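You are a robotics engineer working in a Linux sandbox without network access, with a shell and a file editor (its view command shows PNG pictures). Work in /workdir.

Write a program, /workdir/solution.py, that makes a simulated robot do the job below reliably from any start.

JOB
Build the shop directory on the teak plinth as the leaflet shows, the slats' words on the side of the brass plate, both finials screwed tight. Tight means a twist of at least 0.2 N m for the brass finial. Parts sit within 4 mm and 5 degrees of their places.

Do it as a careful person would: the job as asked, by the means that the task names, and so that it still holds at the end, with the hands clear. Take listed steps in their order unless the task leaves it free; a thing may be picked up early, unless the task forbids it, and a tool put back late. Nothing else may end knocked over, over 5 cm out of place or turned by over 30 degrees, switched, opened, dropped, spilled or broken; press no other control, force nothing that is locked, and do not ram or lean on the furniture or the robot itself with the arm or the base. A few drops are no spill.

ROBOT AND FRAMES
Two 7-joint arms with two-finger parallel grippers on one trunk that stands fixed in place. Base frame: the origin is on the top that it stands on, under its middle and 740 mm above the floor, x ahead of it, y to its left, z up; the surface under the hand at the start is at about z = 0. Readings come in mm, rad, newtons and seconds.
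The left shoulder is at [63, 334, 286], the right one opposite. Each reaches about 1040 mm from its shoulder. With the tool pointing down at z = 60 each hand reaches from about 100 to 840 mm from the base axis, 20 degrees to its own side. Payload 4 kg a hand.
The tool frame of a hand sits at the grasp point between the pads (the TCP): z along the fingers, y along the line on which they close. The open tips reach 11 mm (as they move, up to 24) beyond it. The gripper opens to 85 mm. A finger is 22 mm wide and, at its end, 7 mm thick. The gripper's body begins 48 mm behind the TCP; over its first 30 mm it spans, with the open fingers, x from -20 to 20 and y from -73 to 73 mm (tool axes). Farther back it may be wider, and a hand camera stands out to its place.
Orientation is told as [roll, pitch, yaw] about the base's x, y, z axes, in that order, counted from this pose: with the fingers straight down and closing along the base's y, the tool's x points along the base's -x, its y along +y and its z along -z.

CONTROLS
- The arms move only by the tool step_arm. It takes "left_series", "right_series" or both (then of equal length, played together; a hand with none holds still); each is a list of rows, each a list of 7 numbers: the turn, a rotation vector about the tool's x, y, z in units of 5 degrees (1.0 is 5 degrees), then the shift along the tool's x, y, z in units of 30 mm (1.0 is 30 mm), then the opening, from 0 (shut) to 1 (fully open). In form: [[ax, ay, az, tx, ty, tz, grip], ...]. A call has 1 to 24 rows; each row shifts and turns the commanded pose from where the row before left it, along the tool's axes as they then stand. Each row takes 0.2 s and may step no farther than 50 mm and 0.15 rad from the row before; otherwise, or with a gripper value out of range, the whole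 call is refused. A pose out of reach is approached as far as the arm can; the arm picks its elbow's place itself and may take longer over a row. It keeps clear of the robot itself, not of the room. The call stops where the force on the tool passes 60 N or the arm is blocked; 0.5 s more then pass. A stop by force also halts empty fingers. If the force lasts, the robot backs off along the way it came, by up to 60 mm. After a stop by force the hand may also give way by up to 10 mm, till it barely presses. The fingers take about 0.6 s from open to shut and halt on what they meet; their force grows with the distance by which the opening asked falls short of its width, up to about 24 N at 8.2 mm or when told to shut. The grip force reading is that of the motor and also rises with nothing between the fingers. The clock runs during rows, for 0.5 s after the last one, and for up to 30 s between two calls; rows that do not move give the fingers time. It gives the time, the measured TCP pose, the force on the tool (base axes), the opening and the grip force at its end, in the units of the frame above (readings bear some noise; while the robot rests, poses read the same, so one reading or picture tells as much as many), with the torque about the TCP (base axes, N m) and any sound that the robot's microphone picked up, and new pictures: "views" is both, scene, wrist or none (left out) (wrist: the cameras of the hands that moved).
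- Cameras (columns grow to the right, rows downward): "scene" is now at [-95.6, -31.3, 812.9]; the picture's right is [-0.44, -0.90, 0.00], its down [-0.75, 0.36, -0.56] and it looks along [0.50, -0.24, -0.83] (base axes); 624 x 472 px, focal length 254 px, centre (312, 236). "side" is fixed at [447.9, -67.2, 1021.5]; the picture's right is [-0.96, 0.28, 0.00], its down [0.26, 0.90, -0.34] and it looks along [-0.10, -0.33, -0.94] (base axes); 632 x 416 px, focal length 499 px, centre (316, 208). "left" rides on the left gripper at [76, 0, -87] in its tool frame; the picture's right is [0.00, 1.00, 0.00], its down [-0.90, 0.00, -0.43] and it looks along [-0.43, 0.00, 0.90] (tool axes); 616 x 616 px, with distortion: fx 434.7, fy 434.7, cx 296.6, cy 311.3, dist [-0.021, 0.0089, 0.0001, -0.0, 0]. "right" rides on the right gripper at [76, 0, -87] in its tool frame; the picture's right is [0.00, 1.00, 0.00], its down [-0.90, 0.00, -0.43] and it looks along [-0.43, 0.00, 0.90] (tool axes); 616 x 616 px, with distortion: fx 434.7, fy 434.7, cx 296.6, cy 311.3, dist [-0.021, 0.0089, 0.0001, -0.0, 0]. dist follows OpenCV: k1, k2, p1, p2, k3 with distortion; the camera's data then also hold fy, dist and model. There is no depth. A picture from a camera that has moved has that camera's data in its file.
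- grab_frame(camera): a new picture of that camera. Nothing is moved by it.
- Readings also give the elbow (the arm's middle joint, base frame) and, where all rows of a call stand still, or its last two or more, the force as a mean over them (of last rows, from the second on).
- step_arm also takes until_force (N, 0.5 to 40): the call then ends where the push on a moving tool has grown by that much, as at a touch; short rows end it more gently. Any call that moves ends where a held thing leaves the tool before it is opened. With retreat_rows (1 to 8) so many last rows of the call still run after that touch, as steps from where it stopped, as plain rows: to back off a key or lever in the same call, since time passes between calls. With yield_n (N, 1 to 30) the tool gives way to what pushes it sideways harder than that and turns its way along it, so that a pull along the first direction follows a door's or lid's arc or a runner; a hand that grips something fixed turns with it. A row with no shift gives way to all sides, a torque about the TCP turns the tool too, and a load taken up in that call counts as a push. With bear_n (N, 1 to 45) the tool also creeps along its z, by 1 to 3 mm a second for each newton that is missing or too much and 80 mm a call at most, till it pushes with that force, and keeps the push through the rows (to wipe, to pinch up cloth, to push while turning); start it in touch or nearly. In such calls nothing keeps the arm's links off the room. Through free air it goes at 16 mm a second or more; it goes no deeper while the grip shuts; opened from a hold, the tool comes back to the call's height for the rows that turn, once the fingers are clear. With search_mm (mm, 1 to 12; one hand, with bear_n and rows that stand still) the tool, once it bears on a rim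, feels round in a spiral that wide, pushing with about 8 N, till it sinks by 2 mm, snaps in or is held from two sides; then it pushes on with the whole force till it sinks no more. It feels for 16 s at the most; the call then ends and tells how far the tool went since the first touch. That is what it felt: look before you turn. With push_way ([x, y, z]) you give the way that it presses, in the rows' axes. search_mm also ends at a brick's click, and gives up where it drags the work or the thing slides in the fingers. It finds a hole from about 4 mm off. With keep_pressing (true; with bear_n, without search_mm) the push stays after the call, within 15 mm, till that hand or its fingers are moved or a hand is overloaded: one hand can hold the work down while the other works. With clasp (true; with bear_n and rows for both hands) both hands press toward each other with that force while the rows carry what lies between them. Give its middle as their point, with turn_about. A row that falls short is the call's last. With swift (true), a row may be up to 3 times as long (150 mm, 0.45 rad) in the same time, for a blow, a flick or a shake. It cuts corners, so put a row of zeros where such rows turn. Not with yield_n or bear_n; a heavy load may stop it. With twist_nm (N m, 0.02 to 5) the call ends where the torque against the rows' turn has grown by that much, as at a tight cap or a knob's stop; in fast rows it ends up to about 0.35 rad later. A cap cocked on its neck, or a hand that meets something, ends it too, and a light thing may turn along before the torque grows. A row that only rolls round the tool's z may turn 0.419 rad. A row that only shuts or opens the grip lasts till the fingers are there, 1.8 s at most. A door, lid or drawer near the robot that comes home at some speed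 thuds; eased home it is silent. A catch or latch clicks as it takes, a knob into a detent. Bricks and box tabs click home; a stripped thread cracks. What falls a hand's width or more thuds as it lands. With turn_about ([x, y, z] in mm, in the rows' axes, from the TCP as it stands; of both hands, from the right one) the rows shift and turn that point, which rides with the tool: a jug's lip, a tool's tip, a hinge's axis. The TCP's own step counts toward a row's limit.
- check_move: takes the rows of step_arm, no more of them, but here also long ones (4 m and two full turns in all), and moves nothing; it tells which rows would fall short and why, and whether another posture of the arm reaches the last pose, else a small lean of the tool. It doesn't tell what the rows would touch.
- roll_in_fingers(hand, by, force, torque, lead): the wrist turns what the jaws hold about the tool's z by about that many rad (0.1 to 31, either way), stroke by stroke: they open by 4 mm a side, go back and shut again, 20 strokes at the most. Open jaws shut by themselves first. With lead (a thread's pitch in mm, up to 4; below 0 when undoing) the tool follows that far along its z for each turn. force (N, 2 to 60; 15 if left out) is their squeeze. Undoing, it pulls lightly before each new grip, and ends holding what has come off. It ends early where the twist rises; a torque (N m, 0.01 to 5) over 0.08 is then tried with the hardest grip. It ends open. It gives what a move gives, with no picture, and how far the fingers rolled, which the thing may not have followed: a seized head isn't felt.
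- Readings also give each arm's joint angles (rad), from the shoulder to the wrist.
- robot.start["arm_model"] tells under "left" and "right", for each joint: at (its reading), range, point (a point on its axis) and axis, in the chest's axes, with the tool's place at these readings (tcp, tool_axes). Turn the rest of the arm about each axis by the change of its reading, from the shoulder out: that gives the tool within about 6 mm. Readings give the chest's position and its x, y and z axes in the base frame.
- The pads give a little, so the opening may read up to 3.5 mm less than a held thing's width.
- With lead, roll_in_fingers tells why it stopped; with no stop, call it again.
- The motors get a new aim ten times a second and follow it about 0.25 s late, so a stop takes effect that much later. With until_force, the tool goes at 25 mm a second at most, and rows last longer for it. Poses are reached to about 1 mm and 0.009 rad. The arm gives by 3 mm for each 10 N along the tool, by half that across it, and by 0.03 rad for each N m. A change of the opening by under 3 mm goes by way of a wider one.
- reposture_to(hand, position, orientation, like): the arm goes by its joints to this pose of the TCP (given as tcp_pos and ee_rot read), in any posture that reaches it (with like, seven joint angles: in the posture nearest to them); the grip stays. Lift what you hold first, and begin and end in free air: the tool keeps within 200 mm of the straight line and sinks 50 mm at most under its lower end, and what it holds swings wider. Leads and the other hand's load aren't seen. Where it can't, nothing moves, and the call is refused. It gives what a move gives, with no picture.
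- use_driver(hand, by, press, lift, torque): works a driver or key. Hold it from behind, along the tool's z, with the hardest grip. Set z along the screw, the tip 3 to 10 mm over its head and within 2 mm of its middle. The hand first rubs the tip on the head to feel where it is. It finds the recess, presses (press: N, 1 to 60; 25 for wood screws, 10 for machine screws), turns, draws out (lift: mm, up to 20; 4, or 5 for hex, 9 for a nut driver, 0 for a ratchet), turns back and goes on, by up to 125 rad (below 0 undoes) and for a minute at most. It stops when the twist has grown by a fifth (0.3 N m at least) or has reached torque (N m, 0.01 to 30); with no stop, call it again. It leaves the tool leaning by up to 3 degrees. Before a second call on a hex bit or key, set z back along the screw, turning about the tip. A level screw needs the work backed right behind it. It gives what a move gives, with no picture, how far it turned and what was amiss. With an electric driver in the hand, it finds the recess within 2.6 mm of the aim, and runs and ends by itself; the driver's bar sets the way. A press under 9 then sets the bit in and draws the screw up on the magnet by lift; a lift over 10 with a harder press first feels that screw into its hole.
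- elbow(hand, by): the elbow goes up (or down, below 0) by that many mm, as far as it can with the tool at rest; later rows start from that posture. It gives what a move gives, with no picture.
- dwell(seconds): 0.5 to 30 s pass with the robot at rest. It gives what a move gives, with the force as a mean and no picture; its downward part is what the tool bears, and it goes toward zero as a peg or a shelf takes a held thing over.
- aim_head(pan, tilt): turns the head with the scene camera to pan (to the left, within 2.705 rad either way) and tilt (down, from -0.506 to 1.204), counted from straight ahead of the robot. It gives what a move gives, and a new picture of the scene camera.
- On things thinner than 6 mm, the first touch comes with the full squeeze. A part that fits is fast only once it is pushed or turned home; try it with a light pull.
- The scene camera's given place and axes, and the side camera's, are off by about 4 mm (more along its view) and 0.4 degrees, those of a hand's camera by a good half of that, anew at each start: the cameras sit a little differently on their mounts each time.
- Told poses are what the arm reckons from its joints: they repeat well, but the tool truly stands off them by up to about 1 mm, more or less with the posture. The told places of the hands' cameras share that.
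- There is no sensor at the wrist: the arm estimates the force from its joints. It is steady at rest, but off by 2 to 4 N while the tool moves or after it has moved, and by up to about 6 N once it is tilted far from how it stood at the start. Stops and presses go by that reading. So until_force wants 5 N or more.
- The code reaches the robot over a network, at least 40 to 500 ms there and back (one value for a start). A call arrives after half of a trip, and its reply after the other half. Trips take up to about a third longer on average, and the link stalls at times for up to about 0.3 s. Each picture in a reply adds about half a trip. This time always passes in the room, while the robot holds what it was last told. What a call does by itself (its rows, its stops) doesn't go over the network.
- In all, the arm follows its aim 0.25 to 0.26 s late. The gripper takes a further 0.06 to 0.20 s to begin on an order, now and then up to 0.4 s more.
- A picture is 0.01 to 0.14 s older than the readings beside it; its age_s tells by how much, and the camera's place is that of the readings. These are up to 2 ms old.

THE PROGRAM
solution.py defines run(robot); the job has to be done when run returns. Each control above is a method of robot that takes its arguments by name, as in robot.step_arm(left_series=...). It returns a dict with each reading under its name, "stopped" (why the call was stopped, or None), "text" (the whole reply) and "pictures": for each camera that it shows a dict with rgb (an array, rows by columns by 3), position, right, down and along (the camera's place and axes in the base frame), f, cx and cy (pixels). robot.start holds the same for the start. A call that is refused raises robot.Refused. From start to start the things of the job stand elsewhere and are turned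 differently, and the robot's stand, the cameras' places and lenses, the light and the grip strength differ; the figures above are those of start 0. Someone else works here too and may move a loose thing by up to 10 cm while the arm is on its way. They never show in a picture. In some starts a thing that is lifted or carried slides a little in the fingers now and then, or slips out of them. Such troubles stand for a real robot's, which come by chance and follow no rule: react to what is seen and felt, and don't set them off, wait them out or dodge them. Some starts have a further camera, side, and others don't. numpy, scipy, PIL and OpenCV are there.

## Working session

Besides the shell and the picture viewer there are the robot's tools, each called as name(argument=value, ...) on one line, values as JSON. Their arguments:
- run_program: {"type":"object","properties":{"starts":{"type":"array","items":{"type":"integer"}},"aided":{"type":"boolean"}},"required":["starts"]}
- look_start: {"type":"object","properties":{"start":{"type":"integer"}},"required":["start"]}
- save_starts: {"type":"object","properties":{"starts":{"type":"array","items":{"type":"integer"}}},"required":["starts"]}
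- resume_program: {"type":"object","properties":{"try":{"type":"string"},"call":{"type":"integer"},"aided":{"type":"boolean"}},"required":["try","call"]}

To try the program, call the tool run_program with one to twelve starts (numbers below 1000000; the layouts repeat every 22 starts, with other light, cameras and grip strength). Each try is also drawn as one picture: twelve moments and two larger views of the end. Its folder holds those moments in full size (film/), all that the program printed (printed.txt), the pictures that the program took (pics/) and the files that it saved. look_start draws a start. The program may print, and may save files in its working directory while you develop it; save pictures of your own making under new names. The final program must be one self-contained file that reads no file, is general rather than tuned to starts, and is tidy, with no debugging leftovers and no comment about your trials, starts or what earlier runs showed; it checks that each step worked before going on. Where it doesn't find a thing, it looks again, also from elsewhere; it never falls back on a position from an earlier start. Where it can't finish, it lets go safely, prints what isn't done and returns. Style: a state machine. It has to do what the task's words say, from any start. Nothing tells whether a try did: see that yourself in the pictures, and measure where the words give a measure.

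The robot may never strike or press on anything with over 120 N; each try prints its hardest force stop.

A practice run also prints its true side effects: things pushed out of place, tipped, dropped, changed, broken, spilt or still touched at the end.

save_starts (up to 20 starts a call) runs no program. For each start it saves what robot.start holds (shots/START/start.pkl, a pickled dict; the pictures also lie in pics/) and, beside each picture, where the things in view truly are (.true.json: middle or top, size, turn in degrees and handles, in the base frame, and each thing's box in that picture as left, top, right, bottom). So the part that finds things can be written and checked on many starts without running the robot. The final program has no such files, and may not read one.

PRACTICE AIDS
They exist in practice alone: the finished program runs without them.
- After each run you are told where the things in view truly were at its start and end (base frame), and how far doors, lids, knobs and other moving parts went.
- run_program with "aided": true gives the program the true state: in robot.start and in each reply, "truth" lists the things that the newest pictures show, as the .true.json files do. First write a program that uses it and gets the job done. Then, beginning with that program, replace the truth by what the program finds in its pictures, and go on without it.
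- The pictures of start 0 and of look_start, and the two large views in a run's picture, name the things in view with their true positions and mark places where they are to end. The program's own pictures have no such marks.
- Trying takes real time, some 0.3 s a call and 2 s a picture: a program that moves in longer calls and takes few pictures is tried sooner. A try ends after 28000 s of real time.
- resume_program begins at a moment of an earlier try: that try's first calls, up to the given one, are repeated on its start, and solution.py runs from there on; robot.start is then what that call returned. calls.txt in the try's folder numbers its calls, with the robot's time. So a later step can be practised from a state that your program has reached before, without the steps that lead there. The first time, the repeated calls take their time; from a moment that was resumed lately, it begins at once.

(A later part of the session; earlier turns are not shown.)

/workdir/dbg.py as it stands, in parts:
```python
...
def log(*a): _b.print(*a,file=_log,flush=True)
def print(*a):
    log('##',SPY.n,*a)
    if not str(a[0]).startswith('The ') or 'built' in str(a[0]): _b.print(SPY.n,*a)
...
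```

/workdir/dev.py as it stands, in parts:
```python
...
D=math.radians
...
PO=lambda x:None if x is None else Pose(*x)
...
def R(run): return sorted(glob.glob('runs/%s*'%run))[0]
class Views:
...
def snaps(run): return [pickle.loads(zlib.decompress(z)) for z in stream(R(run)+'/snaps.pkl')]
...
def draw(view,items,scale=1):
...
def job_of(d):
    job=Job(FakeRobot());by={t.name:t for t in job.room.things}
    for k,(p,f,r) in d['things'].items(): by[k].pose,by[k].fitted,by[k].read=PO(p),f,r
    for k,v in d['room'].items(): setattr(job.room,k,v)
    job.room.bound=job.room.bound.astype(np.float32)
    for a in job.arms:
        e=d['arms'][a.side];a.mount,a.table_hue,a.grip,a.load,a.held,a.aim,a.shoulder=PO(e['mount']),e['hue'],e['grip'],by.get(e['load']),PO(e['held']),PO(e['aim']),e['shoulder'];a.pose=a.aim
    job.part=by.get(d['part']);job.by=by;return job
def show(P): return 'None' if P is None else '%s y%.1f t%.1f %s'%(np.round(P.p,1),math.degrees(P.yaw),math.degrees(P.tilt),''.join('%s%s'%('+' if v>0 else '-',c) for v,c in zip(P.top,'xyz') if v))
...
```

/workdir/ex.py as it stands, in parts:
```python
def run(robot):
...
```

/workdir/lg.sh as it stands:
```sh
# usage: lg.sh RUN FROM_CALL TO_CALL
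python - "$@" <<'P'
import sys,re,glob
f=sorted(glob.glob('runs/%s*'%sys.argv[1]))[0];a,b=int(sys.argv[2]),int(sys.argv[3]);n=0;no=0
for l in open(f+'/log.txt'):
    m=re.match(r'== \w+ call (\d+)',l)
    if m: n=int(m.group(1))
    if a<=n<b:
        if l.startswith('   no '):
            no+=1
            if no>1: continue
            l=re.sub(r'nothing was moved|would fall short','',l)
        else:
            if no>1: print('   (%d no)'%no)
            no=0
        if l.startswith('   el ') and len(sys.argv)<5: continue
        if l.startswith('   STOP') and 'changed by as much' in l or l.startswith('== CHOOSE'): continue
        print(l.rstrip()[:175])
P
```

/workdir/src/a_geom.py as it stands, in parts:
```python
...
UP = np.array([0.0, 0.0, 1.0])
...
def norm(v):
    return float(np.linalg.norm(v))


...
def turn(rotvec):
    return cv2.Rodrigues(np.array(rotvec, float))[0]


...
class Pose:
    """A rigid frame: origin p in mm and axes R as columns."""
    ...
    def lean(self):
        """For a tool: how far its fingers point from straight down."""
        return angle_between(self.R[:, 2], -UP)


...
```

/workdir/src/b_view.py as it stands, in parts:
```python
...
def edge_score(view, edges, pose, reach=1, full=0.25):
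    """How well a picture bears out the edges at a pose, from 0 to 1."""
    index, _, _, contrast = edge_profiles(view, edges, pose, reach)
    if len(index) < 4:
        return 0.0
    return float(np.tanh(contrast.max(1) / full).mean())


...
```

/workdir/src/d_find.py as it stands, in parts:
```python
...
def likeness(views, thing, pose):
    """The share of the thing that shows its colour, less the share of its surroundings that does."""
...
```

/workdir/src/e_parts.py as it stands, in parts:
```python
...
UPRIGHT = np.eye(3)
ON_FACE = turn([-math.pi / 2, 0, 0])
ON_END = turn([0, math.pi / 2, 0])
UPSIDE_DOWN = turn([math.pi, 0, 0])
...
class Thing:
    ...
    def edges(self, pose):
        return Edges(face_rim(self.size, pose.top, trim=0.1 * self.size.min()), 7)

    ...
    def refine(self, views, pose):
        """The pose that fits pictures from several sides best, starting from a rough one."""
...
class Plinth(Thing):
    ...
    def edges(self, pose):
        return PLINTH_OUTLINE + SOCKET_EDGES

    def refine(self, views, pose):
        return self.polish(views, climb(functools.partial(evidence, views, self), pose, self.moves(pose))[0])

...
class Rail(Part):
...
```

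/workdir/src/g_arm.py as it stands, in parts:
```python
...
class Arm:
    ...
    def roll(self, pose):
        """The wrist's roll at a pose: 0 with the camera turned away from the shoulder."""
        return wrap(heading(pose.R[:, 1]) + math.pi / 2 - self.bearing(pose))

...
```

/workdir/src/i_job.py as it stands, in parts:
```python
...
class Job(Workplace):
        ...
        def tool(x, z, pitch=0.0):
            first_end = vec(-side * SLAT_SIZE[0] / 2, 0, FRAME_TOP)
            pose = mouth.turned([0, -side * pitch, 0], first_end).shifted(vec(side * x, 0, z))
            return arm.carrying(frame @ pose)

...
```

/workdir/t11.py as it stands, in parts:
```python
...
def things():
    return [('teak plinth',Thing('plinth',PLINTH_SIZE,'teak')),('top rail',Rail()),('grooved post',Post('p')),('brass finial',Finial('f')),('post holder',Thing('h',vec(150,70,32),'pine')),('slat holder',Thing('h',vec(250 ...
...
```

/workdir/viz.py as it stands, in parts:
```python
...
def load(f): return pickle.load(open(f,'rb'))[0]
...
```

```bash
cd /workdir && sh lg.sh 019_start9 0 2000 | head -150; ls runs/019_start9 runs/019_start9/film
```

```text
== TAKE_STOCK call 0 t=0 cpu=0
  SURVEY
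   view 0 call 3 left [207.7  25.6 450.3] lean35 roll0
   view 1 call 21 right [  30.2 -674.   449.6] lean34 roll0
   view 2 call 21 right [  30.2 -674.   449.6] lean34 roll0
   view 3 call 21 right [  30.2 -674.   449.6] lean34 roll0
   view 4 call 21 right [  30.2 -674.   449.6] lean34 roll0
   view 5 call 21 right [  30.2 -674.   449.6] lean34 roll0
  stock plinth [ 315.3 -363.1   19.5] y165.2 t0.0 +z
  stock slat rack [175.1 -51.    8.5] y-129.8 t0.0 +z
  stock post holder [ 618.7 -495.5   16. ] y106.7 t0.0 +z
  stock first post [ 625.3 -531.5  100. ] y18.8 t0.0 +z
  stock second post [ 602.  -455.2  100. ] y19.3 t0.0 +z
  stock blue slat [161.4 -66.7  21. ] y140.5 t0.0 +z
  stock yellow slat [ 108.1 -134.5   21. ] y140.6 t0.0 +z
  stock green slat [241.   30.5  21. ] y140.8 t0.0 +z
  stock white slat [188.7 -35.4  21. ] y140.7 t0.0 +z
  stock red slat [135.2 -99.7  21. ] y140.6 t0.0 +z
  stock black slat [211.1   0.7  21. ] y140.7 t0.0 +z
  stock top rail [ 507.9 -633.7    7. ] y147.4 t0.0 +z
  stock first finial [ 361.4 -566.2   12. ] y16.0 t0.0 +z
  stock second finial [ 597.  -615.4   12. ] y43.9 t0.0 +z
== FIND_PLINTH call 23 t=35 cpu=10
   view 6 call 26 right [ 332.9 -295.4  237. ] lean8 roll59
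   view 7 call 30 right [ 297.8 -430.   235.1] lean9 roll-73
  fit plinth [ 314.8 -362.6   19.5] y164.6 t0.0 +z like 0.73 from [ 315.3 -363.1   19.5] y165.2 t0.0 +z TRUE teak plinth d[-0.2  0.4 -0.5] y-16.0 t0
== LOCATE call 30 t=56 cpu=10 first post
   view 8 call 33 right [ 596.6 -441.2  259. ] lean6 roll-53
   view 9 call 36 right [ 590.7 -465.5  258.7] lean6 roll53
  fit first post [ 638.4 -296.7   11. ] y51.6 t0.0 -x like 0.53 from [ 602.  -455.2  100. ] y19.3 t0.0 +z TRUE grooved post d[  34.4  159.3 -101. ] y-73.0 t0
  SURVEY
   view 10 call 41 left [206.9  25.3 450.1] lean34 roll-0
   view 11 call 58 right [  30.1 -674.   451.1] lean34 roll1
   view 12 call 58 right [  30.1 -674.   451.1] lean34 roll1
   view 13 call 58 right [  30.1 -674.   451.1] lean34 roll1
   view 14 call 58 right [  30.1 -674.   451.1] lean34 roll1
   view 15 call 58 right [  30.1 -674.   451.1] lean34 roll1
   view 16 call 63 right [ 595.4 -441.1  258.2] lean6 roll-53
   view 17 call 66 right [ 589.3 -466.8  257.5] lean6 roll53
  fit first post [ 640.  -305.1   17. ] y36.9 t0.0 -x like 0.52 from [ 601.2 -455.1  100. ] y15.8 t0.0 +z TRUE grooved post d[ 36.  150.9 -95. ] y-73.0 t0
   view 18 call 69 right [ 667.7 -349.6  234.4] lean6 roll-54
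  fit first post [ 647.6 -287.8   11. ] y51.6 t0.0 -x like 0.59 from [ 640.  -305.1   17. ] y36.9 t0.0 -x TRUE grooved post d[  43.6  168.2 -101. ] y-73.0 t0
== PLAN call 69 t=112 cpu=17 first post
== REGRASP call 69 t=112 cpu=17 first post
## 69 Trouble: no hand can get at the first post.
== RECOVER call 69 t=112 cpu=17 first post
== FIND_PLINTH call 69 t=112 cpu=17 first post
   view 19 call 72 right [ 296.8 -429.5  233.9] lean9 roll-74
   view 20 call 76 right [ 333.6 -295.8  234.3] lean9 roll57
  fit plinth [ 314.3 -363.1   19.5] y-15.7 t0.0 +z like 0.73 from [ 314.8 -362.6   19.5] y-15.4 t0.0 +z TRUE teak plinth d[-0.7 -0.1 -0.5] y-16.0 t0
== LOCATE call 76 t=125 cpu=18 first post
   view 21 call 80 right [ 666.  -303.2  169.5] lean6 roll-41
## 82 Trouble: the right arm did not get where it should (it fell short).
== RECOVER call 82 t=139 cpu=18 first post
== FIND_PLINTH call 82 t=139 cpu=18 first post
## 85 Trouble: the right arm did not get where it should (it fell short).
== RECOVER call 85 t=146 cpu=18 first post
== FIND_PLINTH call 85 t=146 cpu=18 first post
   view 22 call 88 right [ 295.3 -430.6  235.1] lean9 roll-74
   view 23 call 92 right [ 333.4 -295.8  235.2] lean9 roll58
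  fit plinth [ 314.8 -362.8   19.5] y-15.5 t0.0 +z like 0.70 from [ 314.3 -363.1   19.5] y-15.7 t0.0 +z TRUE teak plinth d[-0.2  0.2 -0.5] y-16.0 t0
== LOCATE call 92 t=155 cpu=18 first post
   view 24 call 96 right [ 665.2 -303.8  168. ] lean6 roll-42
   view 25 call 99 right [ 570.6 -351.5  131.9] lean46 roll64
  fit first post [ 581.6 -311.3  117.7] y-61.4 t0.0 +z like 0.41 from [ 647.6 -287.8   11. ] y51.6 t0.0 -x TRUE directory leaflet d[  59.6 -167.3  -15.3] y-32.0 t0
   view 26 call 103 right [ 582.6 -296.7  278.2] lean6 roll-92
   view 27 call 107 right [ 574.  -324.5  278. ] lean6 roll53
  fit first post [ 444.  -149.    26.2] y22.9 t35.1 -x like 0.34 from [ 581.6 -311.3  117.7] y-61.4 t0.0 +z TRUE directory leaflet d[ -78.    -5.  -106.8] y-32.0 t0
  SURVEY
   view 28 call 112 left [207.   25.8 450. ] lean34 roll0
   view 29 call 129 right [  29.6 -674.   449.4] lean34 roll1
   view 30 call 129 right [  29.6 -674.   449.4] lean34 roll1
   view 31 call 129 right [  29.6 -674.   449.4] lean34 roll1
   view 32 call 129 right [  29.6 -674.   449.4] lean34 roll1
   view 33 call 129 right [  29.6 -674.   449.4] lean34 roll1
   view 34 call 134 right [ 489.6 -618.2  179.2] lean6 roll-26
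   view 35 call 138 right [ 460.7 -567.6  179.1] lean6 roll147
  fit first post [ 425.3 -508.7   22.1] y14.9 t8.3 -x like 0.89 from [ 475.3 -592.    11. ] y29.5 t0.0 -x TRUE grooved post d[-7.7 -3.7  0.1] y-67.0 t98
   view 36 call 142 right [ 435.4 -538.4  193.1] lean6 roll-36
   view 37 call 146 right [ 411.  -481.5  193.9] lean6 roll132
  fit first post [ 425.3 -507.9   22.3] y27.9 t8.2 -x like 0.89 from [ 425.3 -508.7   22.1] y14.9 t8.3 -x TRUE grooved post d[-7.7 -2.9  0.3] y-67.0 t98
== PLAN call 146 t=248 cpu=25 first post
== REGRASP call 146 t=248 cpu=25 first post
  pick right first post grasp [-9.6  0.   9.9] lean38
   view 38 call 151 right [ 466.6 -490.7   80.2] lean38 roll31
   push 154 [ 432.9 -504.6   33.6] short 0.2 F [ 0.3 -0.3 -0.4]
  picked 156 21.8
  put right [ 275. -515.   94.] y-112.5 t0.0 +z lean44
   TEXT 158 heard: thud
   push 160 [ 278.5 -506.7  109.9] short 7.0 F [-3.4 -1.2 -4.6]
   TEXT 161 heard: thud, thud
== LOCATE call 162 t=276 cpu=26 first post
   view 39 call 166 right [ 276.4 -500.7  253.3] lean6 roll-52
   view 40 call 169 right [ 260.9 -519.4  253.2] lean6 roll52
  fit first post [ 287.9 -524.5   11. ] y44.3 t0.0 -x like 0.87 from [ 275. -515.   94.] y-112.5 t0.0 +z TRUE grooved post d[3.9 6.5 0. ] y53.0 t90
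   view 41 call 172 right [ 277.1 -504.1  166.5] lean6 roll152
   view 42 call 176 right [ 324.5 -558.6  221.3] lean6 roll-2
  fit first post [ 287.9 -525.5   11. ] y44.3 t0.0 -x like 0.86 from [ 287.9 -524.5   11. ] y44.3 t0.0 -x TRUE grooved post d[3.9 5.5 0. ] y53.0 t90
== PLAN call 176 t=302 cpu=27 first post
== REGRASP call 176 t=302 cpu=27 first post
  pick right first post grasp [-13.8   0.   -0. ] lean0
   view 43 call 182 right [ 287.8 -524.9   84.5] lean0 roll87
   push 185 [ 286.6 -525.9   25.2] short 0.4 F [-0.3  0.4 -1.1]
  picked 187 21.8
  put right [ 455. -515.   11.] y157.5 t0.0 -x lean0
   TEXT 189 heard: thud, thud
   STOP 189 stopped in row 10 (right hand): the held thing left the tool; the commanded pose is now th
## 189 Trouble: the first post slipped out of the fingers.
== RECOVER call 189 t=322 cpu=29 first post
== FIND_PLINTH call 189 t=322 cpu=29 first post
   view 44 call 193 right [ 295.7 -430.5  234.9] lean9 roll-73
   view 45 call 197 right [ 333.  -295.9  234.9] lean9 roll58
  fit plinth [ 314.5 -362.8   19.5] y-15.7 t0.0 +z like 0.70 from [ 314.8 -362.8   19.5] y-15.5 t0.0 +z TRUE teak plinth d[-0.5  0.2 -0.5] y-16.0 t0
== LOCATE call 197 t=337 cpu=29 first post
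   view 46 call 200 right [ 340.4 -500.   189.2] lean6 roll135
   view 47 call 204 right [ 364.1 -561.1  190.3] lean6 roll-32
  fit first post [ 302.9 -537.5   11. ] y172.6 t0.0 -x like 0.98 from [ 352.5 -530.1   15. ] y-7.4 t0.3 -x TRUE grooved post d[-10.1  -6.5   0. ] y53.0 t90
   view 48 call 208 right [ 296.4 -511.4  174.5] lean6 roll137
   view 49 call 212 right [ 310.3 -563.9  174.8] lean6 roll-30
  fit first post [ 303.  -537.1   11. ] y172.6 t0.0 -x like 0.98 from [ 302.9 -537.5   11. ] y172.6 t0.0 -x TRUE grooved post d[-10.   -6.1   0. ] y53.0 t90
== PLAN call 212 t=368 cpu=31 first post
== REGRASP call 212 t=368 cpu=31 first post
  pick right first post grasp [-13.8   0.    0. ] lean0
   view 50 call 218 right [ 302.9 -536.8   84.7] lean0 roll74
   push 221 [ 301.3 -538.7   24.9] short 0.1 F [-0.3  0.1 -0.1]
  picked 223 21.8
  put right [ 455. -515.   11.] y157.5 t0.0 -x lean0
   push 226 [ 456.  -514.8   53.1] short 29.3 F [0.4 2.6 0.4]
== LOCATE call 228 t=397 cpu=32 first post
   view 51 call 232 right [ 467.2 -485.2  184.4] lean6 roll83
   view 52 call 236 right [ 443.  -544.1  184.3] lean6 roll-80
  fit first post [ 459.3 -515.    41. ] y157.5 t0.0 -x like 0.85 from [ 455. -515.   11.] y157.5 t0.0 -x TRUE grooved post d[-9.7  6.   3. ] y-122.0 t91
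== PLAN call 236 t=411 cpu=33 first post
== REGRASP call 236 t=411 cpu=33 first post
  pick right first post grasp [-13.8   0.   -0. ] lean0
   view 53 call 241 right [ 459.8 -514.7  114.7] lean0 roll3
   push 244 [ 458.7 -514.5   55. ] short 0.2 F [-0.7  0.3 -0.7]
  picked 246 21.8
  put right [ 515. -395.   11.] y-90.0 t0.0 -x lean0
   push 249 [ 514.9 -394.7   27. ] short 3.2 F [-1.   0.1  6.6]
== LOCATE call 251 t=437 cpu=34 first post
   view 54 call 255 right [ 483.1 -406.4  188. ] lean6 roll-148
   view 55 call 259 right [ 548.3 -394.5  188.1] lean6 roll7
  fit first post [ 515.3 -393.1   11. ] y-90.0 t0.0 -x like 0.96 from [ 515. -395.   11.] y-90.0 t0.0 -x TRUE grooved post d[-0.7 11.9  0. ] y90.0 t90
== PLAN call 259 t=450 cpu=34 first post
== REGRASP call 259 t=450 cpu=34 first post
  pick right first post grasp [-14.1   0.   11. ] lean38
   view 56 call 264 right [ 515.3 -440.5   72.4] lean38 roll-57
   push 267 [ 515.4 -403.1   24.7] short -0.5 F [ 1.3  0.2 -1.6]
  picked 269 21.8
runs/019_start9:
calls.txt
film
film.png
log.txt
pics
printed.txt
snaps.pkl
solution.py
views.pkl

runs/019_start9/film:
00_0s.png
01_42s.png
02_64s.png
03_99s.png
04_147s.png
05_209s.png
06_260s.png
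07_355s.png
08_495s.png
09_644s.png
10_717s.png
11_822s.png
```

View /workdir/runs/019_start9/film.png

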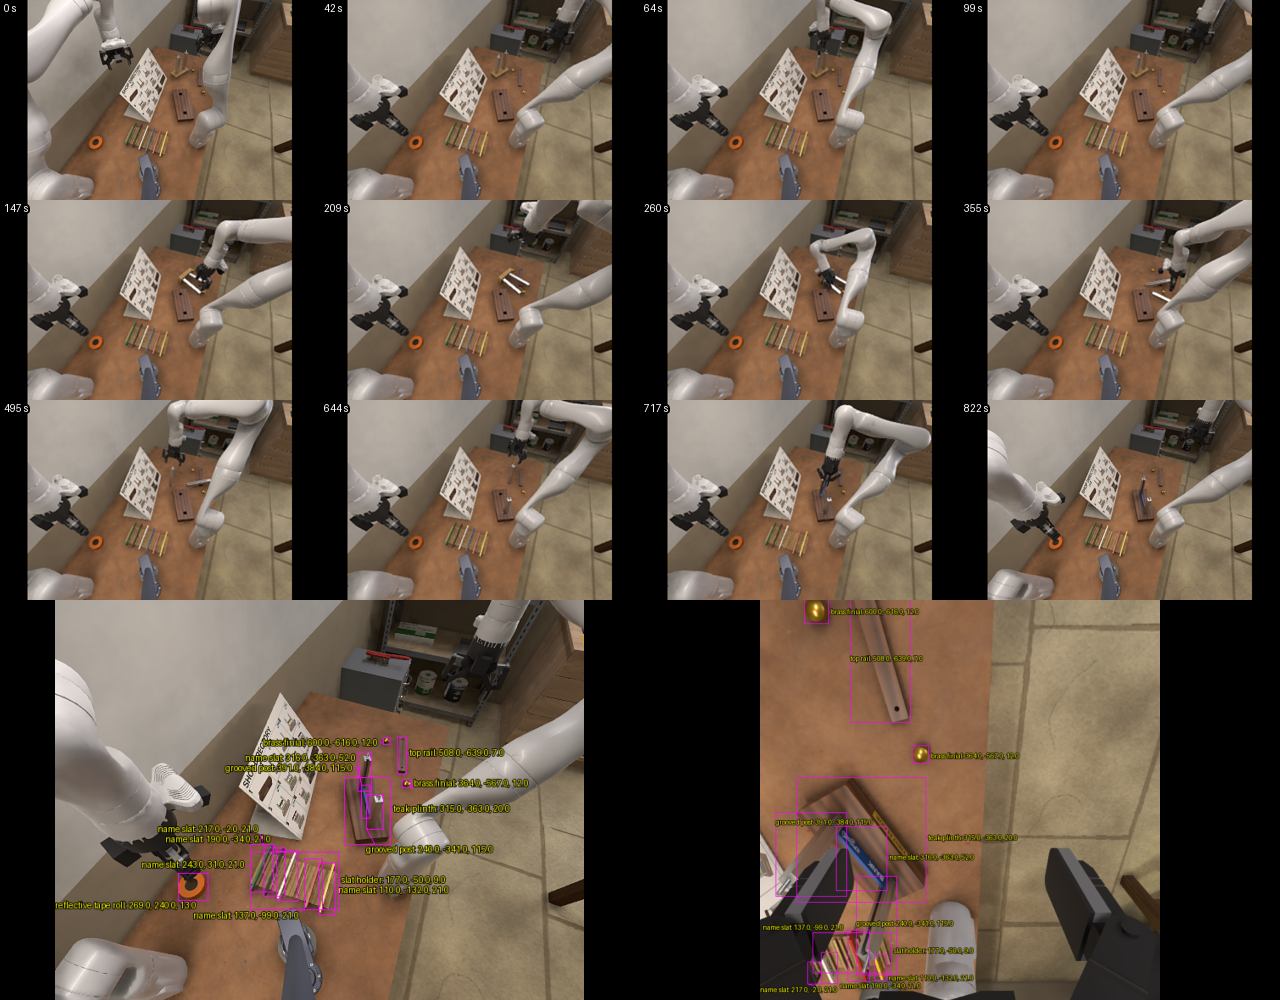

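```bash
cd /workdir && sh lg.sh 019_start4 100 420 | grep -v "^   view" | head -70; sh lg.sh 019_start13 440 513 | tail -32
```

```text
== LOCATE call 100 t=160 cpu=13 second post
  fit second post [ 440.  -392.7  103.3] y152.0 t0.0 +z like 0.73 from [ 439.5 -393.2  101.7] y152.2 t0.0 +z TRUE grooved post d[ -0.    0.3 -11.7] y152.0 t0
## 107 The second post is in place.
== LOCATE call 107 t=172 cpu=13 blue slat
  fit blue slat [ 152.4 -131.5   21. ] y-80.6 t0.0 +z like 0.98 from [ 153.7 -131.6   21. ] y-80.7 t0.0 +z TRUE name slat d[-1.6 -0.5  0. ] y-81.0 t0
== PLAN call 115 t=185 cpu=14 blue slat
   no 118 right hand : row 4, 5, 6, 7 (row 4: joint 1 at its end (1 is at the shoulder); short by 57.0 mm and 0.227 rad; another posture of the arm reaches the last
== REGRASP call 118 t=189 cpu=14 blue slat
  pick left blue slat grasp [ 0.   0.  20.7] lean0
   push 126 [ 152.7 -131.    41.4] short -0.3 F [0.5 0.  1.4]
  picked 128 5.9
  put left [335.  55.  13.] y-45.0 t0.0 +z lean0
   push 131 [335.5  54.7  33.6] short 0.9 F [0.5 0.  3.2]
== LOCATE call 133 t=212 cpu=14 blue slat
   no 140 right hand : row 8, 9, 10, 11, 12 (row 8: joint 1 at its end (1 is at the shoulder); short by 15.0 mm and 0.244 rad; another posture of the arm reaches th
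   (10 no)
  fit blue slat [335.4  54.2  13. ] y-45.2 t0.0 +z like 0.98 from [335.  55.  13.] y-45.0 t0.0 +z TRUE name slat d[-0.6 -0.8  0. ] y-45.0 t0
   read blue slat True [335.4  54.2  13. ] y-45.2 t0.0 +z
== PLAN call 153 t=231 cpu=15 blue slat
   no 154 right hand : row 2, 3, 4, 5, 6, 7 (row 2: joint 1 at its end (1 is at the shoulder); short by 22.0 mm and 0.541 rad; another posture of the arm reaches th
   (2 no)
== REGRASP call 155 t=231 cpu=15 blue slat
   no 156 right hand : row 1, 2, 3, 4, 5, 6 (row 1: joint 1 at its end (1 is at the shoulder); short by 7.0 mm and 0.087 rad; another posture of the arm reaches the
   (38 no)
  pick left blue slat grasp [ 0.   0.  13.9] lean0
   push 205 [334.6  54.   27. ] short 0.1 F [-0.8 -0.2  0.2]
  picked 207 5.9
  put left [275.  85.  13.] y-45.0 t0.0 +z lean0
   push 210 [275.2  85.2  27.1] short 1.2 F [-0.6  0.6  2.9]
== LOCATE call 212 t=272 cpu=22 blue slat
   no 215 right hand : row 11, 12 (row 11: joint 1, 7 at its end (1 is at the shoulder); short by 16.0 mm and 0.035 rad; another posture of the arm reaches the last
   (4 no)
   no 223 right hand : row 5, 6, 7, 8, 9, 10, 11, 12 (row 5: joint 1 at its end (1 is at the shoulder); short by 8.0 mm and 0.192 rad; another posture of the arm re
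   (19 no)
  fit blue slat [275.3  85.3  13. ] y-44.9 t0.0 +z like 0.97 from [275.  85.  13.] y-45.0 t0.0 +z TRUE name slat d[-0.7  0.3  0. ] y-45.0 t0
== PLAN call 245 t=292 cpu=23 blue slat
   no 246 right hand : row 1, 2, 3, 4, 5, 6, 7 (row 1: joint 1 at its end (1 is at the shoulder); short by 54.0 mm and 0.541 rad; another posture of the arm reaches
   (2 no)
== REGRASP call 247 t=292 cpu=23 blue slat
   no 248 right hand : row 1, 2, 3, 4, 5, 6 (row 1: joint 1 at its end (1 is at the shoulder); short by 31.0 mm and 0.244 rad; another posture of the arm reaches th
   (82 no)
## 329 Trouble: no hand can get at the blue slat.
== RECOVER call 329 t=292 cpu=77 blue slat
== FIND_PLINTH call 329 t=292 cpu=77 blue slat
  fit plinth [ 369.8 -356.4   18.8] y-27.9 t0.0 +z like 0.57 from [ 369.6 -356.3   18.8] y-27.8 t0.0 +z TRUE teak plinth d[-0.2 -0.4 -1.2] y-28.0 t0
== LOCATE call 337 t=373 cpu=77 blue slat
   no 338 right hand : row 11, 12 (row 11: joint 1, 7 at its end (1 is at the shoulder); short by 11.0 mm and 0.105 rad; another posture of the arm reaches the last
   (4 no)
   no 345 right hand : row 5, 6, 7, 8, 9, 10, 11, 12 (row 5: joint 1 at its end (1 is at the shoulder); short by 9.0 mm and 0.209 rad; another posture of the arm re
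   (19 no)
  fit blue slat [275.3  85.4  13. ] y-44.9 t0.0 +z like 0.96 from [275.3  85.3  13. ] y-44.9 t0.0 +z TRUE name slat d[-0.7  0.4  0. ] y-45.0 t0
   read blue slat False [275.3  85.4  13. ] y-44.9 t0.0 +z
== PLAN call 367 t=390 cpu=78 blue slat
   no 368 right hand : row 1, 2, 3, 4, 5, 6, 7 (row 1: joint 1 at its end (1 is at the shoulder); short by 54.0 mm and 0.541 rad; another posture of the arm reaches
   (2 no)
== REGRASP call 369 t=390 cpu=78 blue slat
   no 370 right hand : row 1, 2, 3, 4, 5, 6 (row 1: joint 1 at its end (1 is at the shoulder); short by 31.0 mm and 0.244 rad; another posture of the arm reaches th
   (82 no)
## 451 Trouble: no hand can get at the blue slat.
  picked 455 28.1
   view 81 call 458 right [ 359.1 -393.   269.7] lean0 roll-27
   load share 0.79 d [ 0.7 -0.1 -1.4] [0.  0.2 0. ]
   push 460 [ 360.1 -393.   239.5] short 0.2 F [1.5 1.2 1.1]
   push 461 [ 360.7 -393.2  223.6] short 3.3 F [1.1 1.  8.1]
== LOCATE call 463 t=809 cpu=29 top rail
   view 82 call 467 right [ 377.8 -369.9  360.4] lean6 roll54
   view 83 call 471 right [ 341.6 -416.5  360.4] lean6 roll-105
  fit top rail [ 364.7 -394.1  194.1] y138.6 t0.0 +z like 0.53 from [ 359.2 -392.8  202.9] y142.4 t0.0 +z TRUE top rail d[ 4.7 -1.1 -8.9] y-38.0 t0
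== PLAN call 471 t=823 cpu=29 top rail
== FIT call 472 t=823 cpu=29 top rail
  pick right top rail grasp [ 0.  0. 19.] lean0
   view 84 call 475 right [ 365.  -394.2  272.7] lean0 roll-31
   push 478 [ 364.6 -394.2  212.9] short -0.2 F [2.1 0.4 0.3]
  picked 480 28.1
   view 85 call 483 right [ 359.3 -392.7  269.7] lean0 roll-27
   load share 0.74 d [ 0.6 -0.1  9.8] [0.  1.4 0.6]
   push 485 [ 361.5 -393.4  236.9] short 8.9 F [1.9 0.8 0.7]
   view 86 call 489 right [ 359.6 -393.8  259.5] lean1 roll-26
   load share 0.81 d [-0.1  0.   0.6] [-0.   0.1 -0.3]
   push 491 [ 360.9 -394.1  237. ] short 9.6 F [ 1.4  0.2 -2.8]
   view 87 call 495 right [ 359.4 -392.9  259.3] lean2 roll-26
   load share 0.74 d [ 1.8  0.1 -0.5] [ 0.   0.9 -0.1]
   push 497 [ 362.5 -395.7  229.4] short 1.5 F [ 1.9 -0.7  4. ]
   push 498 [ 362.4 -395.   224. ] short 15.1 F [ 3.5  1.  -2.4]
   view 88 call 502 right [ 360.9 -394.2  260.1] lean3 roll-26
   load share 0.82 d [-0.1 -0.1  1.2] [-0.   7.8 -0.2]
   push 504 [ 360.9 -394.7  235.7] short 9.4 F [ 2.5  1.1 -1.7]
   view 89 call 508 right [ 362.3 -395.1  257.9] lean10 roll-23
   load share 0.85 d [ 1.8  0.  -0.2] [-0.   0.3 -0. ]
   push 510 [ 364.1 -394.8  226.5] short 0.0 F [ 3.6 -0.6  0.4]
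   push 511 [ 363.9 -396.1  211.6] short 4.1 F [3.2 0.9 0. ]
```

```bash
cd /workdir && cat mont.py && cat > t15.py <<'E'
from dev import *
V=Views('019_start13')
ims=[]
for i in (89,90,91,92,93,94):
    v=V[i];items=[]
    if v.x['load']: items=[(Rail.held_edges,v.tool@PO(v.x['held']))]
    else: items=[(Rail.held_edges,v.things['top rail'])]
    ims.append(draw(v,items))
cv2.imwrite('tmp/a.png',np.vstack([np.hstack(ims[:3]),np.hstack(ims[3:])]))
E
python t15.py
```

```text
import sys,cv2,numpy as np
def mont(files,cols,out,scale=1.0,labels=None):
    ims=[cv2.imread(f) if isinstance(f,str) else f for f in files]
    h=max(i.shape[0] for i in ims);w=max(i.shape[1] for i in ims)
    rows=(len(ims)+cols-1)//cols
    M=np.zeros((rows*h,cols*w,3),np.uint8)
    for k,i in enumerate(ims):
        i=i.copy()
        if labels: cv2.putText(i,str(labels[k]),(3,18),0,0.6,(0,255,0),2)
        M[k//cols*h:k//cols*h+i.shape[0],k%cols*w:k%cols*w+i.shape[1]]=i
    if scale!=1: M=cv2.resize(M,None,fx=scale,fy=scale,interpolation=cv2.INTER_AREA if scale<1 else cv2.INTER_CUBIC)
    cv2.imwrite(out,M)
if __name__=='__main__':
    mont(sys.argv[4:],int(sys.argv[2]),sys.argv[1],float(sys.argv[3]),[f.split('/')[-1][:-4] for f in sys.argv[4:]])
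```

```bash
cd /workdir && cat > t15.py <<'E'
from dev import *
V=Views('019_start13')
ims=[]
for i in (81,82,83,85):
    v=V[i];items=[]
    if v.x['load']: items=[(Rail.held_edges,v.tool@PO(v.x['held']))]
    else: items=[(Rail.held_edges,v.things['top rail'])]
    ims.append(draw(v,items))
cv2.imwrite('tmp/a.png',np.vstack([np.hstack(ims[:2]),np.hstack(ims[2:])]))
E
python t15.py
```

```text
(no output)
```

View /workdir/tmp/a.png

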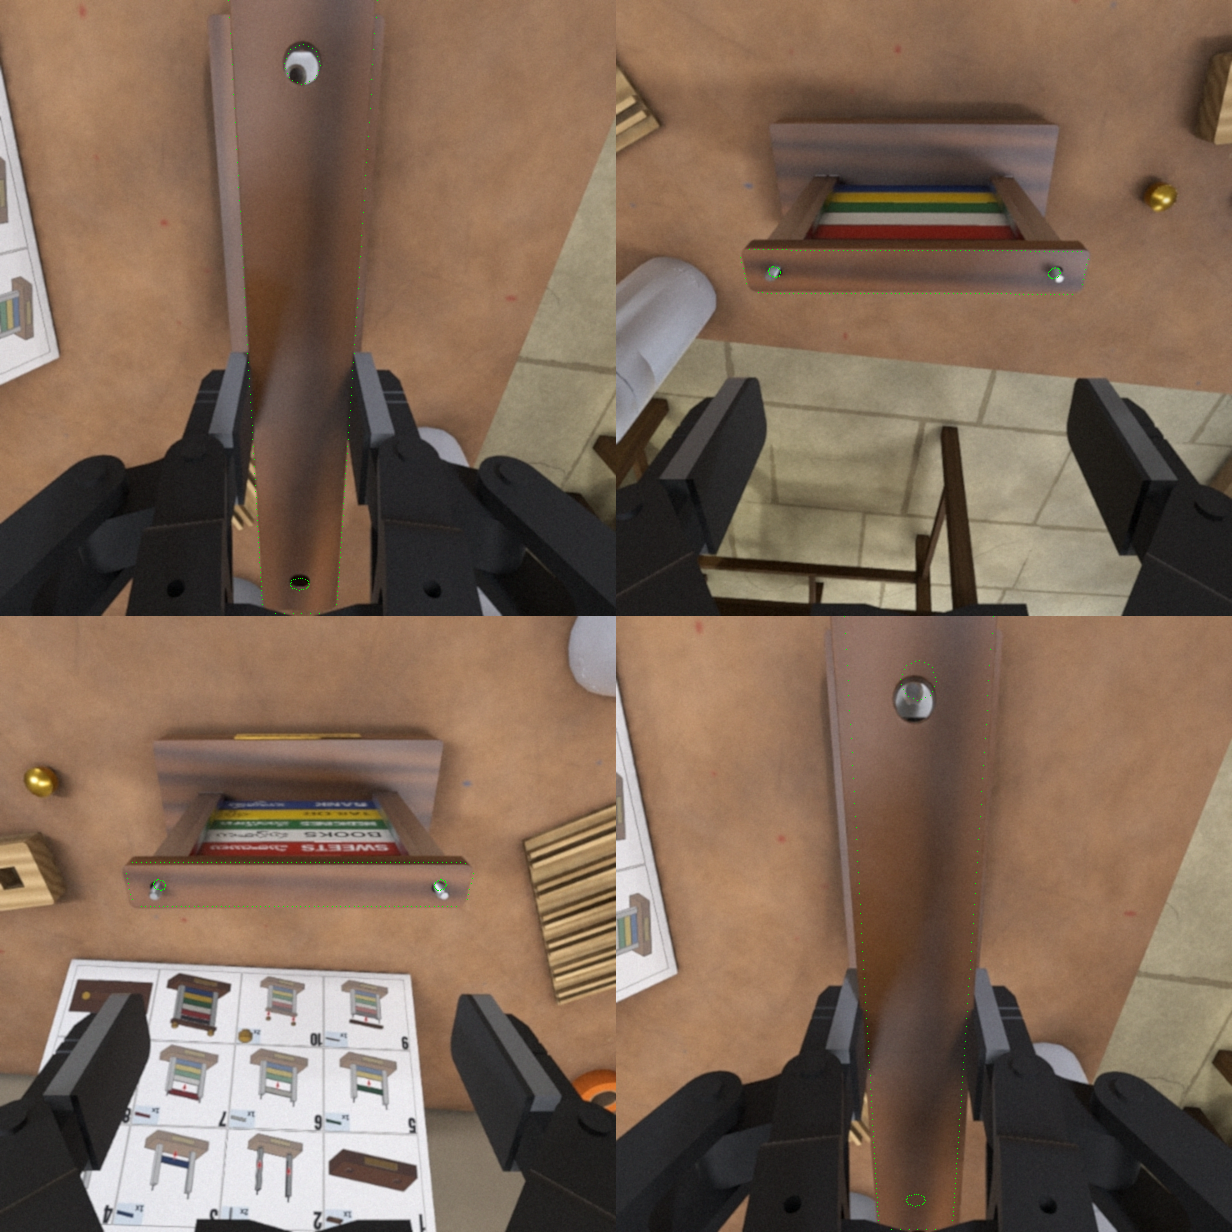

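```bash
cd /workdir && python - <<'E'
import pickle,numpy as np
for s in (0,1,4):
    d=pickle.load(open('shots/%d/start.pkl'%s,'rb'))
    for side in('left','right'):
        m=d['arm_model'][side]
        print(s,side,np.round(m['range'],2).tolist(),np.round(m['at'],2))
    if s==0:
        for side in('left','right'):
            m=d['arm_model'][side];print(np.round(m['point'],1).tolist());print(np.round(m['axis'],2).tolist());print(m['tcp'],m['tool_axes'])
        print(d.keys())
E
grep -h "   no " runs/019_start4/log.txt | head -3; sh lg.sh 020 0 500 x | head -60; cat ex.py
```

```text
0 left [[-3.05, 3.05], [-2.2, 2.2], [-3.05, 3.05], [0.03, 2.53], [-3.05, 3.05], [-2.04, 2.04], [-3.05, 3.05]] [ 0.69  0.62 -0.17  0.8   0.1   1.73  2.32]
0 right [[-3.05, 3.05], [-2.2, 2.2], [-3.05, 3.05], [0.03, 2.53], [-3.05, 3.05], [-2.04, 2.04], [-3.05, 3.05]] [-0.32  0.32  0.42  1.5  -0.13  1.36 -2.4 ]
[[60.0, 330.0, -128.3], [63.4, 334.1, 0.0], [161.1, 261.0, 171.5], [250.0, 178.7, 343.6], [385.7, 23.8, 376.6], [457.0, -52.8, 393.1], [457.0, -53.2, 225.6]]
[[0.0, 0.0, -1.0], [0.64, 0.77, 0.0], [0.44, -0.37, 0.82], [0.74, 0.67, -0.1], [0.67, -0.72, 0.16], [0.73, 0.68, -0.0], [0.0, -0.0, -1.0]]
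[457.1, -53.4, 83.6] [[-1.0, -0.0006, -0.0007], [-0.0006, 1.0, -0.0015], [0.0007, -0.0015, -1.0]]
[[60.0, -330.0, -128.3], [58.3, -335.1, 0.0], [118.5, -361.5, 200.0], [184.8, -377.0, 399.2], [338.9, -509.9, 353.8], [415.3, -579.8, 331.2], [415.4, -579.7, 163.7]]
[[0.0, 0.0, 1.0], [0.31, 0.95, 0.0], [-0.3, 0.1, -0.95], [0.65, 0.75, -0.13], [-0.72, 0.66, 0.21], [0.68, 0.74, 0.0], [-0.0, 0.0, 1.0]]
[415.5, -579.7, 21.7] [[-1.0, -0.0007, -0.0001], [-0.0007, 1.0, -0.0001], [0.0001, -0.0001, -1.0]]
dict_keys(['stopped', 'text', 'time_s', 'left_tcp_pos', 'left_ee_rot', 'left_contact_force', 'left_wrist_torque', 'left_grip_width', 'left_grip_force', 'left_joint angles', 'left_elbow', 'right_tcp_pos', 'right_ee_rot', 'right_contact_force', 'right_wrist_torque', 'right_grip_width', 'right_grip_force', 'right_joint angles', 'right_elbow', 'chest position', 'chest axes', 'head pan, tilt', 'pictures', 'arm_model'])
1 left [[-3.05, 3.05], [-2.2, 2.2], [-3.05, 3.05], [0.03, 2.53], [-3.05, 3.05], [-2.04, 2.04], [-3.05, 3.05]] [ 0.73  0.66 -0.18  0.88  0.11  1.6   2.27]
1 right [[-3.05, 3.05], [-2.2, 2.2], [-3.05, 3.05], [0.03, 2.53], [-3.05, 3.05], [-2.04, 2.04], [-3.05, 3.05]] [-0.11  0.26  0.59  1.42 -0.14  1.51 -2.45]
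4 left [[-3.05, 3.05], [-2.2, 2.2], [-3.05, 3.05], [0.03, 2.53], [-3.05, 3.05], [-2.04, 2.04], [-3.05, 3.05]] [ 0.79  0.62  0.03  0.78 -0.02  1.73  2.37]
4 right [[-3.05, 3.05], [-2.2, 2.2], [-3.05, 3.05], [0.03, 2.53], [-3.05, 3.05], [-2.04, 2.04], [-3.05, 3.05]] [ 0.03  0.06  0.43  1.67 -0.02  1.42 -2.74]
   no 118 right hand would fall short: row 4, 5, 6, 7 (row 4: joint 1 at its end (1 is at the shoulder); short by 57.0 mm and 0.227 rad; another posture of the arm reaches the last
   no 140 right hand would fall short: row 8, 9, 10, 11, 12 (row 8: joint 1 at its end (1 is at the shoulder); short by 15.0 mm and 0.244 rad; another posture of the arm reaches th
   no 141 right hand would fall short: row 7, 8, 9, 10, 11, 12 (row 7: joint 1 at its end (1 is at the shoulder); short by 4.0 mm and 0.14 rad; another posture of the arm reaches t
== X call 0
   el 1 step right tcp [ 362. -640.  380.] roll-0 elbow [ 144. -413.  690.] swivel 1 [-42.  16.   6.  74.  -1.  90.   2.]
survey
   el 2 step left tcp [222. -36. 410.] roll-68 elbow [ 95. 301. 704.] swivel 2 [ 46.   6.  -9.  84. -15.  84.  69.]
   el 3 step left tcp [207.  25. 450.] roll1 elbow [-56. 433. 677.] swivel -14 [ 39. -21. -12. 106. -13.  62.  15.]
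park
   el 4 step left tcp [200.  97. 425.] roll0 elbow [-47. 416. 684.] swivel -12 [ 36. -19. -12. 102.  -7.  80.  11.]
   el 5 step left tcp [178. 170. 400.] roll-0 elbow [-34. 401. 690.] swivel -8 [ 34. -16. -12. 102.  -3.  94.   9.]
up
   TEXT 6 left hand out of reach, approached as far as the arm can: row 1
   el 6 elbo left tcp [178. 170. 400.] roll-0 elbow [-34. 401. 690.] swivel -9 [ 34. -16. -12. 102.  -3.  94.   9.]
view1
   el 7 step left tcp [168. 145. 337.] roll27 elbow [  5. 369. 701.] swivel -6 [ 30.  -9. -21. 109.  -5.  86. -20.]
   el 8 step left tcp [147.  90. 275.] roll54 elbow [ 71. 330. 707.] swivel 1 [ 32.   2. -26. 113. -10.  74. -50.]
   el 9 step left tcp [136.   1. 213.] roll82 elbow [143. 274. 695.] swivel 8 [ 38.  14. -26. 115. -16.  55. -75.]
   el 10 step left tcp [ 152. -106.  150.] roll109 elbow [202. 201. 660.] swivel 12 [ 44.  28. -23. 114. -26.  34. -90.]
view2
   el 11 step left tcp [131. -37. 151.] roll71 elbow [194. 198. 662.] swivel 13 [ 46.  27. -26. 110.  -7.  50. -70.]
   el 12 step left tcp [164. -24. 151.] roll32 elbow [198. 189. 658.] swivel 16 [ 47.  28. -31. 107.  10.  56. -44.]
   el 13 step left tcp [176. -74. 151.] roll-7 elbow [211. 175. 647.] swivel 21 [ 47.  32. -39. 104.  24.  54. -15.]
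   el 14 step left tcp [ 122. -132.  152.] roll-45 elbow [248. 155. 620.] swivel 32 [ 45.  38. -52. 101.  32.  50.  15.]
up
   TEXT 15 left hand out of reach, approached as far as the arm can: row 1
   el 15 elbo left tcp [ 122. -132.  152.] roll-45 elbow [149. 150. 656.] swivel 10 [ 65.  29. -18. 102.   4.  44.  40.]
park
   el 16 step left tcp [154. -88. 194.] roll-34 elbow [131. 201. 680.] swivel 7 [ 63.  21. -15. 105.   3.  50.  31.]
   el 17 step left tcp [176. -39. 236.] roll-23 elbow [110. 250. 696.] swivel 4 [ 62.  13. -11. 106.   1.  57.  21.]
   el 18 step left tcp [188.  12. 278.] roll-11 elbow [ 85. 297. 705.] swivel 1 [ 60.   6.  -9. 106.   1.  66.  11.]
   el 19 step left tcp [190.  61. 320.] roll1 elbow [ 61. 339. 707.] swivel 0 [ 57.  -1.  -7. 105.   0.  76.   1.]
up
   TEXT 20 left hand out of reach, approached as far as the arm can: row 1
   el 20 elbo left tcp [190.  61. 320.] roll1 elbow [ 61. 338. 707.] swivel -0 [ 57.  -1.  -7. 105.   0.  76.   1.]
view1
   el 21 step left tcp [174.  67. 278.] roll27 elbow [ 81. 308. 706.] swivel 1 [ 57.   4.  -7. 109.  -3.  73. -25.]
   el 22 step left tcp [147.  39. 235.] roll54 elbow [104. 271. 700.] swivel 2 [ 58.  10.  -5. 111. -11.  67. -49.]
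   el 23 step left tcp [131. -22. 192.] roll82 elbow [124. 225. 688.] swivel 1 [ 61.  17.  -1. 114. -23.  55. -67.]
   el 24 step left tcp [ 152. -105.  150.] roll109 elbow [152. 177. 667.] swivel 1 [ 61.  25.  -1. 114. -40.  39. -77.]
up
   TEXT 25 left hand out of reach, approached as far as the arm can: row 1
   el 25 elbo left tcp [ 152. -105.  150.] roll109 elbow [152. 177. 667.] swivel 1 [ 61.  25.  -1. 114. -40.  39. -77.]
park
   el 26 step left tcp [132. -23. 192.] roll82 elbow [126. 226. 688.] swivel 1 [ 60.  17.  -2. 114. -23.  55. -66.]
   el 27 step left tcp [148.  38. 234.] roll55 elbow [103. 270. 700.] swivel 1 [ 59.  10.  -4. 111. -10.  67. -49.]
   el 28 step left tcp [175.  66. 277.] roll27 elbow [ 81. 308. 706.] swivel 1 [ 57.   4.  -6. 109.  -3.  73. -26.]
   el 29 step left tcp [190.  63. 320.] roll-0 elbow [ 61. 338. 707.] swivel -0 [ 56.  -1.  -8. 105.  -0.  76.   2.]
up
   TEXT 30 left hand out of reach, approached as far as the arm can: row 1
   el 30 elbo left tcp [190.  63. 319.] roll-0 elbow [ 61. 338. 707.] swivel -0 [ 56.  -1.  -8. 105.  -0.  76.   2.]
view3
   el 31 step left tcp [184.  12. 277.] roll-32 elbow [ 93. 289. 703.] swivel 2 [ 58.   7. -12. 105.   1.  68.  31.]
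   el 32 step left tcp [171. -39. 234.] roll-63 elbow [119. 233. 691.] swivel 5 [ 62.  16. -15. 103.   5.  62.  59.]
   el 33 step left tcp [150. -90. 192.] roll-95 elbow [150. 176. 667.] swivel 11 [ 62.  25. -23.  99.  11.  58.  85.]
   el 34 step left tcp [ 120. -140.  150.] roll-127 elbow [171. 117. 632.] swivel 18 [ 64.  35. -29.  94.  20.  56. 110.]
park
   el 35 step left tcp [149. -90. 193.] roll-95 elbow [148. 176. 667.] swivel 11 [ 62.  25. -23.  99.  12.  58.  85.]
   el 36 step left tcp [170. -40. 235.] roll-64 elbow [120. 236. 692.] swivel 6 [ 61.  16. -16. 103.   5.  62.  59.]
   el 37 step left tcp [184.  11. 277.] roll-32 elbow [ 92. 288. 703.] swivel 2 [ 59.   7. -11. 105.   1.  68.  31.]
   el 38 step left tcp [190.  62. 320.] roll-0 elbow [ 61. 338. 707.] swivel -0 [ 56.  -1.  -7. 105.  -1.  76.   2.]
END 81.8

def run(robot):
    global SPY,JOB
    SPY=Spy(robot);JOB=job=Job(SPY);JOB.state=''
    log('== X call 0')
    L=job.left
    def slow(goal,n=4):
        ps=L.swing(L.aim,goal,4*n+1)
        for k in range(n):
            try: L.move(*ps[4*k+1:4*k+5],stride=40)
            except Trouble as e: log(e);return
    def up(): L.read(SPY.elbow(hand='left',by=200));L.aim=L.pose
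    job.right.move(*job.right.swing(job.right.aim,job.station(job.right,*PARKS['right']),9)[1:],stride=40)
    log('survey');slow(job.station(L,-65,340,450,0.6),2)
    log('park');slow(job.station(L,-55,200,400),2)
    log('up');up()
    log('view1');slow(viewpoint(vec(112,-148,34),math.radians(47),0.8,230))
    log('view2');slow(viewpoint(vec(112,-148,34),math.radians(-124),0.2,220))
    log('up');up()
    log('park');slow(job.station(L,-65,300,320))
    log('up');up()
    log('view1');slow(viewpoint(vec(112,-148,34),math.radians(47),0.8,230))
    log('up');up()
    log('park');slow(job.station(L,-65,300,320))
    log('up');up()
    log('view3');slow(tool_down((120,-140,150),math.radians(150)))
    log('park');slow(job.station(L,-65,300,320))
    log('END',SPY.last['time_s'])
```

```bash
cd /workdir
cat > cases.py <<'E'
from dev import *
def cases(run):
    """(thing name, view ids, guess, logged text) for each best_fit in a run"""
    ids=[];out=[];n=0
    for l in open(R(run)+'/log.txt'):
        if l.startswith(('==','  SURVEY','  pick')): ids=[]
        m=re.match(r'   view (\d+) call (\d+) \w+ \[.*\] lean(\d+) roll(-?\d+)',l)
        if m:
            n=int(m.group(2))
            if not(abs(int(m.group(4)))<3 and 33<int(m.group(3))<37): ids.append(int(m.group(1)))
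        m=re.match(r'  fit (.*?) (\[.*?\] y\S+ t\S+ \S+|None)(.*)from \[(.*?)\] y(\S+) t(\S+) (\S+)',l)
        if m and ids:
            top={'+z':UPRIGHT,'-z':UPSIDE_DOWN,'-x':ON_END,'+x':ON_END.T,'-y':ON_FACE,'+y':ON_FACE.T}[m.group(7)]
            out.append((m.group(1),ids[-2:],Pose([float(x) for x in m.group(4).split()],turn(UP*D(float(m.group(5))))@top),n,l.strip()));ids=[]
    return out
KIND={'plinth':'plinth','post':'grooved post','slat':'name slat','rail':'top rail','finial':'brass finial'}
def true_of(views,name,P):
    k=[v for w,v in KIND.items() if w in name][0]
    T=[t for v in views for t in v.x['truth'] if k in t['name']]
    if not T or P is None: return None,None
    p=P@(UP*11.5) if 'post' in name else P.p
    t=min(T,key=lambda t:norm(np.array(t['centre'])-p));return t,p-t['centre']
E
cat > t16.py <<'E'
from cases import *
from multiprocessing import Pool
def one(run):
    V=Views(run);S=snaps(run);out=[]
    for name,ids,guess,n,l in cases(run):
        job=job_of([d for d in S if d['n']<=n][-1] if any(d['n']<=n for d in S) else S[0]);t=job.by[name];vs=V[ids]
        P=t.refine(vs,guess);tr,d=true_of(vs,name,P)
        out.append('%s %-12s %s L%.2f E%.2f z%.0f %s d%s'%(run[4:],name,ids,likeness(vs,t,P),np.mean([edge_score(v,t.edges(P),P) for v in vs]),P.p[2],show(P)[-2:],None if d is None else np.round(d,1)))
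    return out
if __name__=='__main__':
    with Pool(6) as p:
        L=sum(p.map(one,sys.argv[1:]),[])
    open('tmp/t16.txt','w').write('\n'.join(L))
E
nproc; time python t16.py 019_start0 019_start1/ 019_start2 019_start4 019_start9 019_start13; grep post tmp/t16.txt | cut -c1-100
```

```text
2multiprocessing.pool.RemoteTraceback: 
"""
Traceback (most recent call last):
  File "/workdir/t16.py", line 4, in one
    V=Views(run);S=snaps(run);out=[]
  File "/workdir/dev.py", line 22, in __init__
    def __init__(s,run): s.d=list(stream(R(run)+'/views.pkl'))
                             ~~~~^^^^^^^^^^^^^^^^^^^^^^^^^^^^^
  File "/workdir/dev.py", line 7, in stream
    with open(f,'rb') as h:
         ~~~~^^^^^^^^
NotADirectoryError: [Errno 20] Not a directory: 'runs/019_start1/calls.txt/views.pkl'
"""

The above exception was the direct cause of the following exception:

Traceback (most recent call last):
  File "/workdir/t16.py", line 12, in <module>
    L=sum(p.map(one,sys.argv[1:]),[])
          ~~~~~^^^^^^^^^^^^^^^^^^
NotADirectoryError: [Errno 20] Not a directory: 'runs/019_start1/calls.txt/views.pkl'

real	0m17.627s
user	0m26.470s
sys	0m1.609s
grep: tmp/t16.txt: No such file or directory
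```

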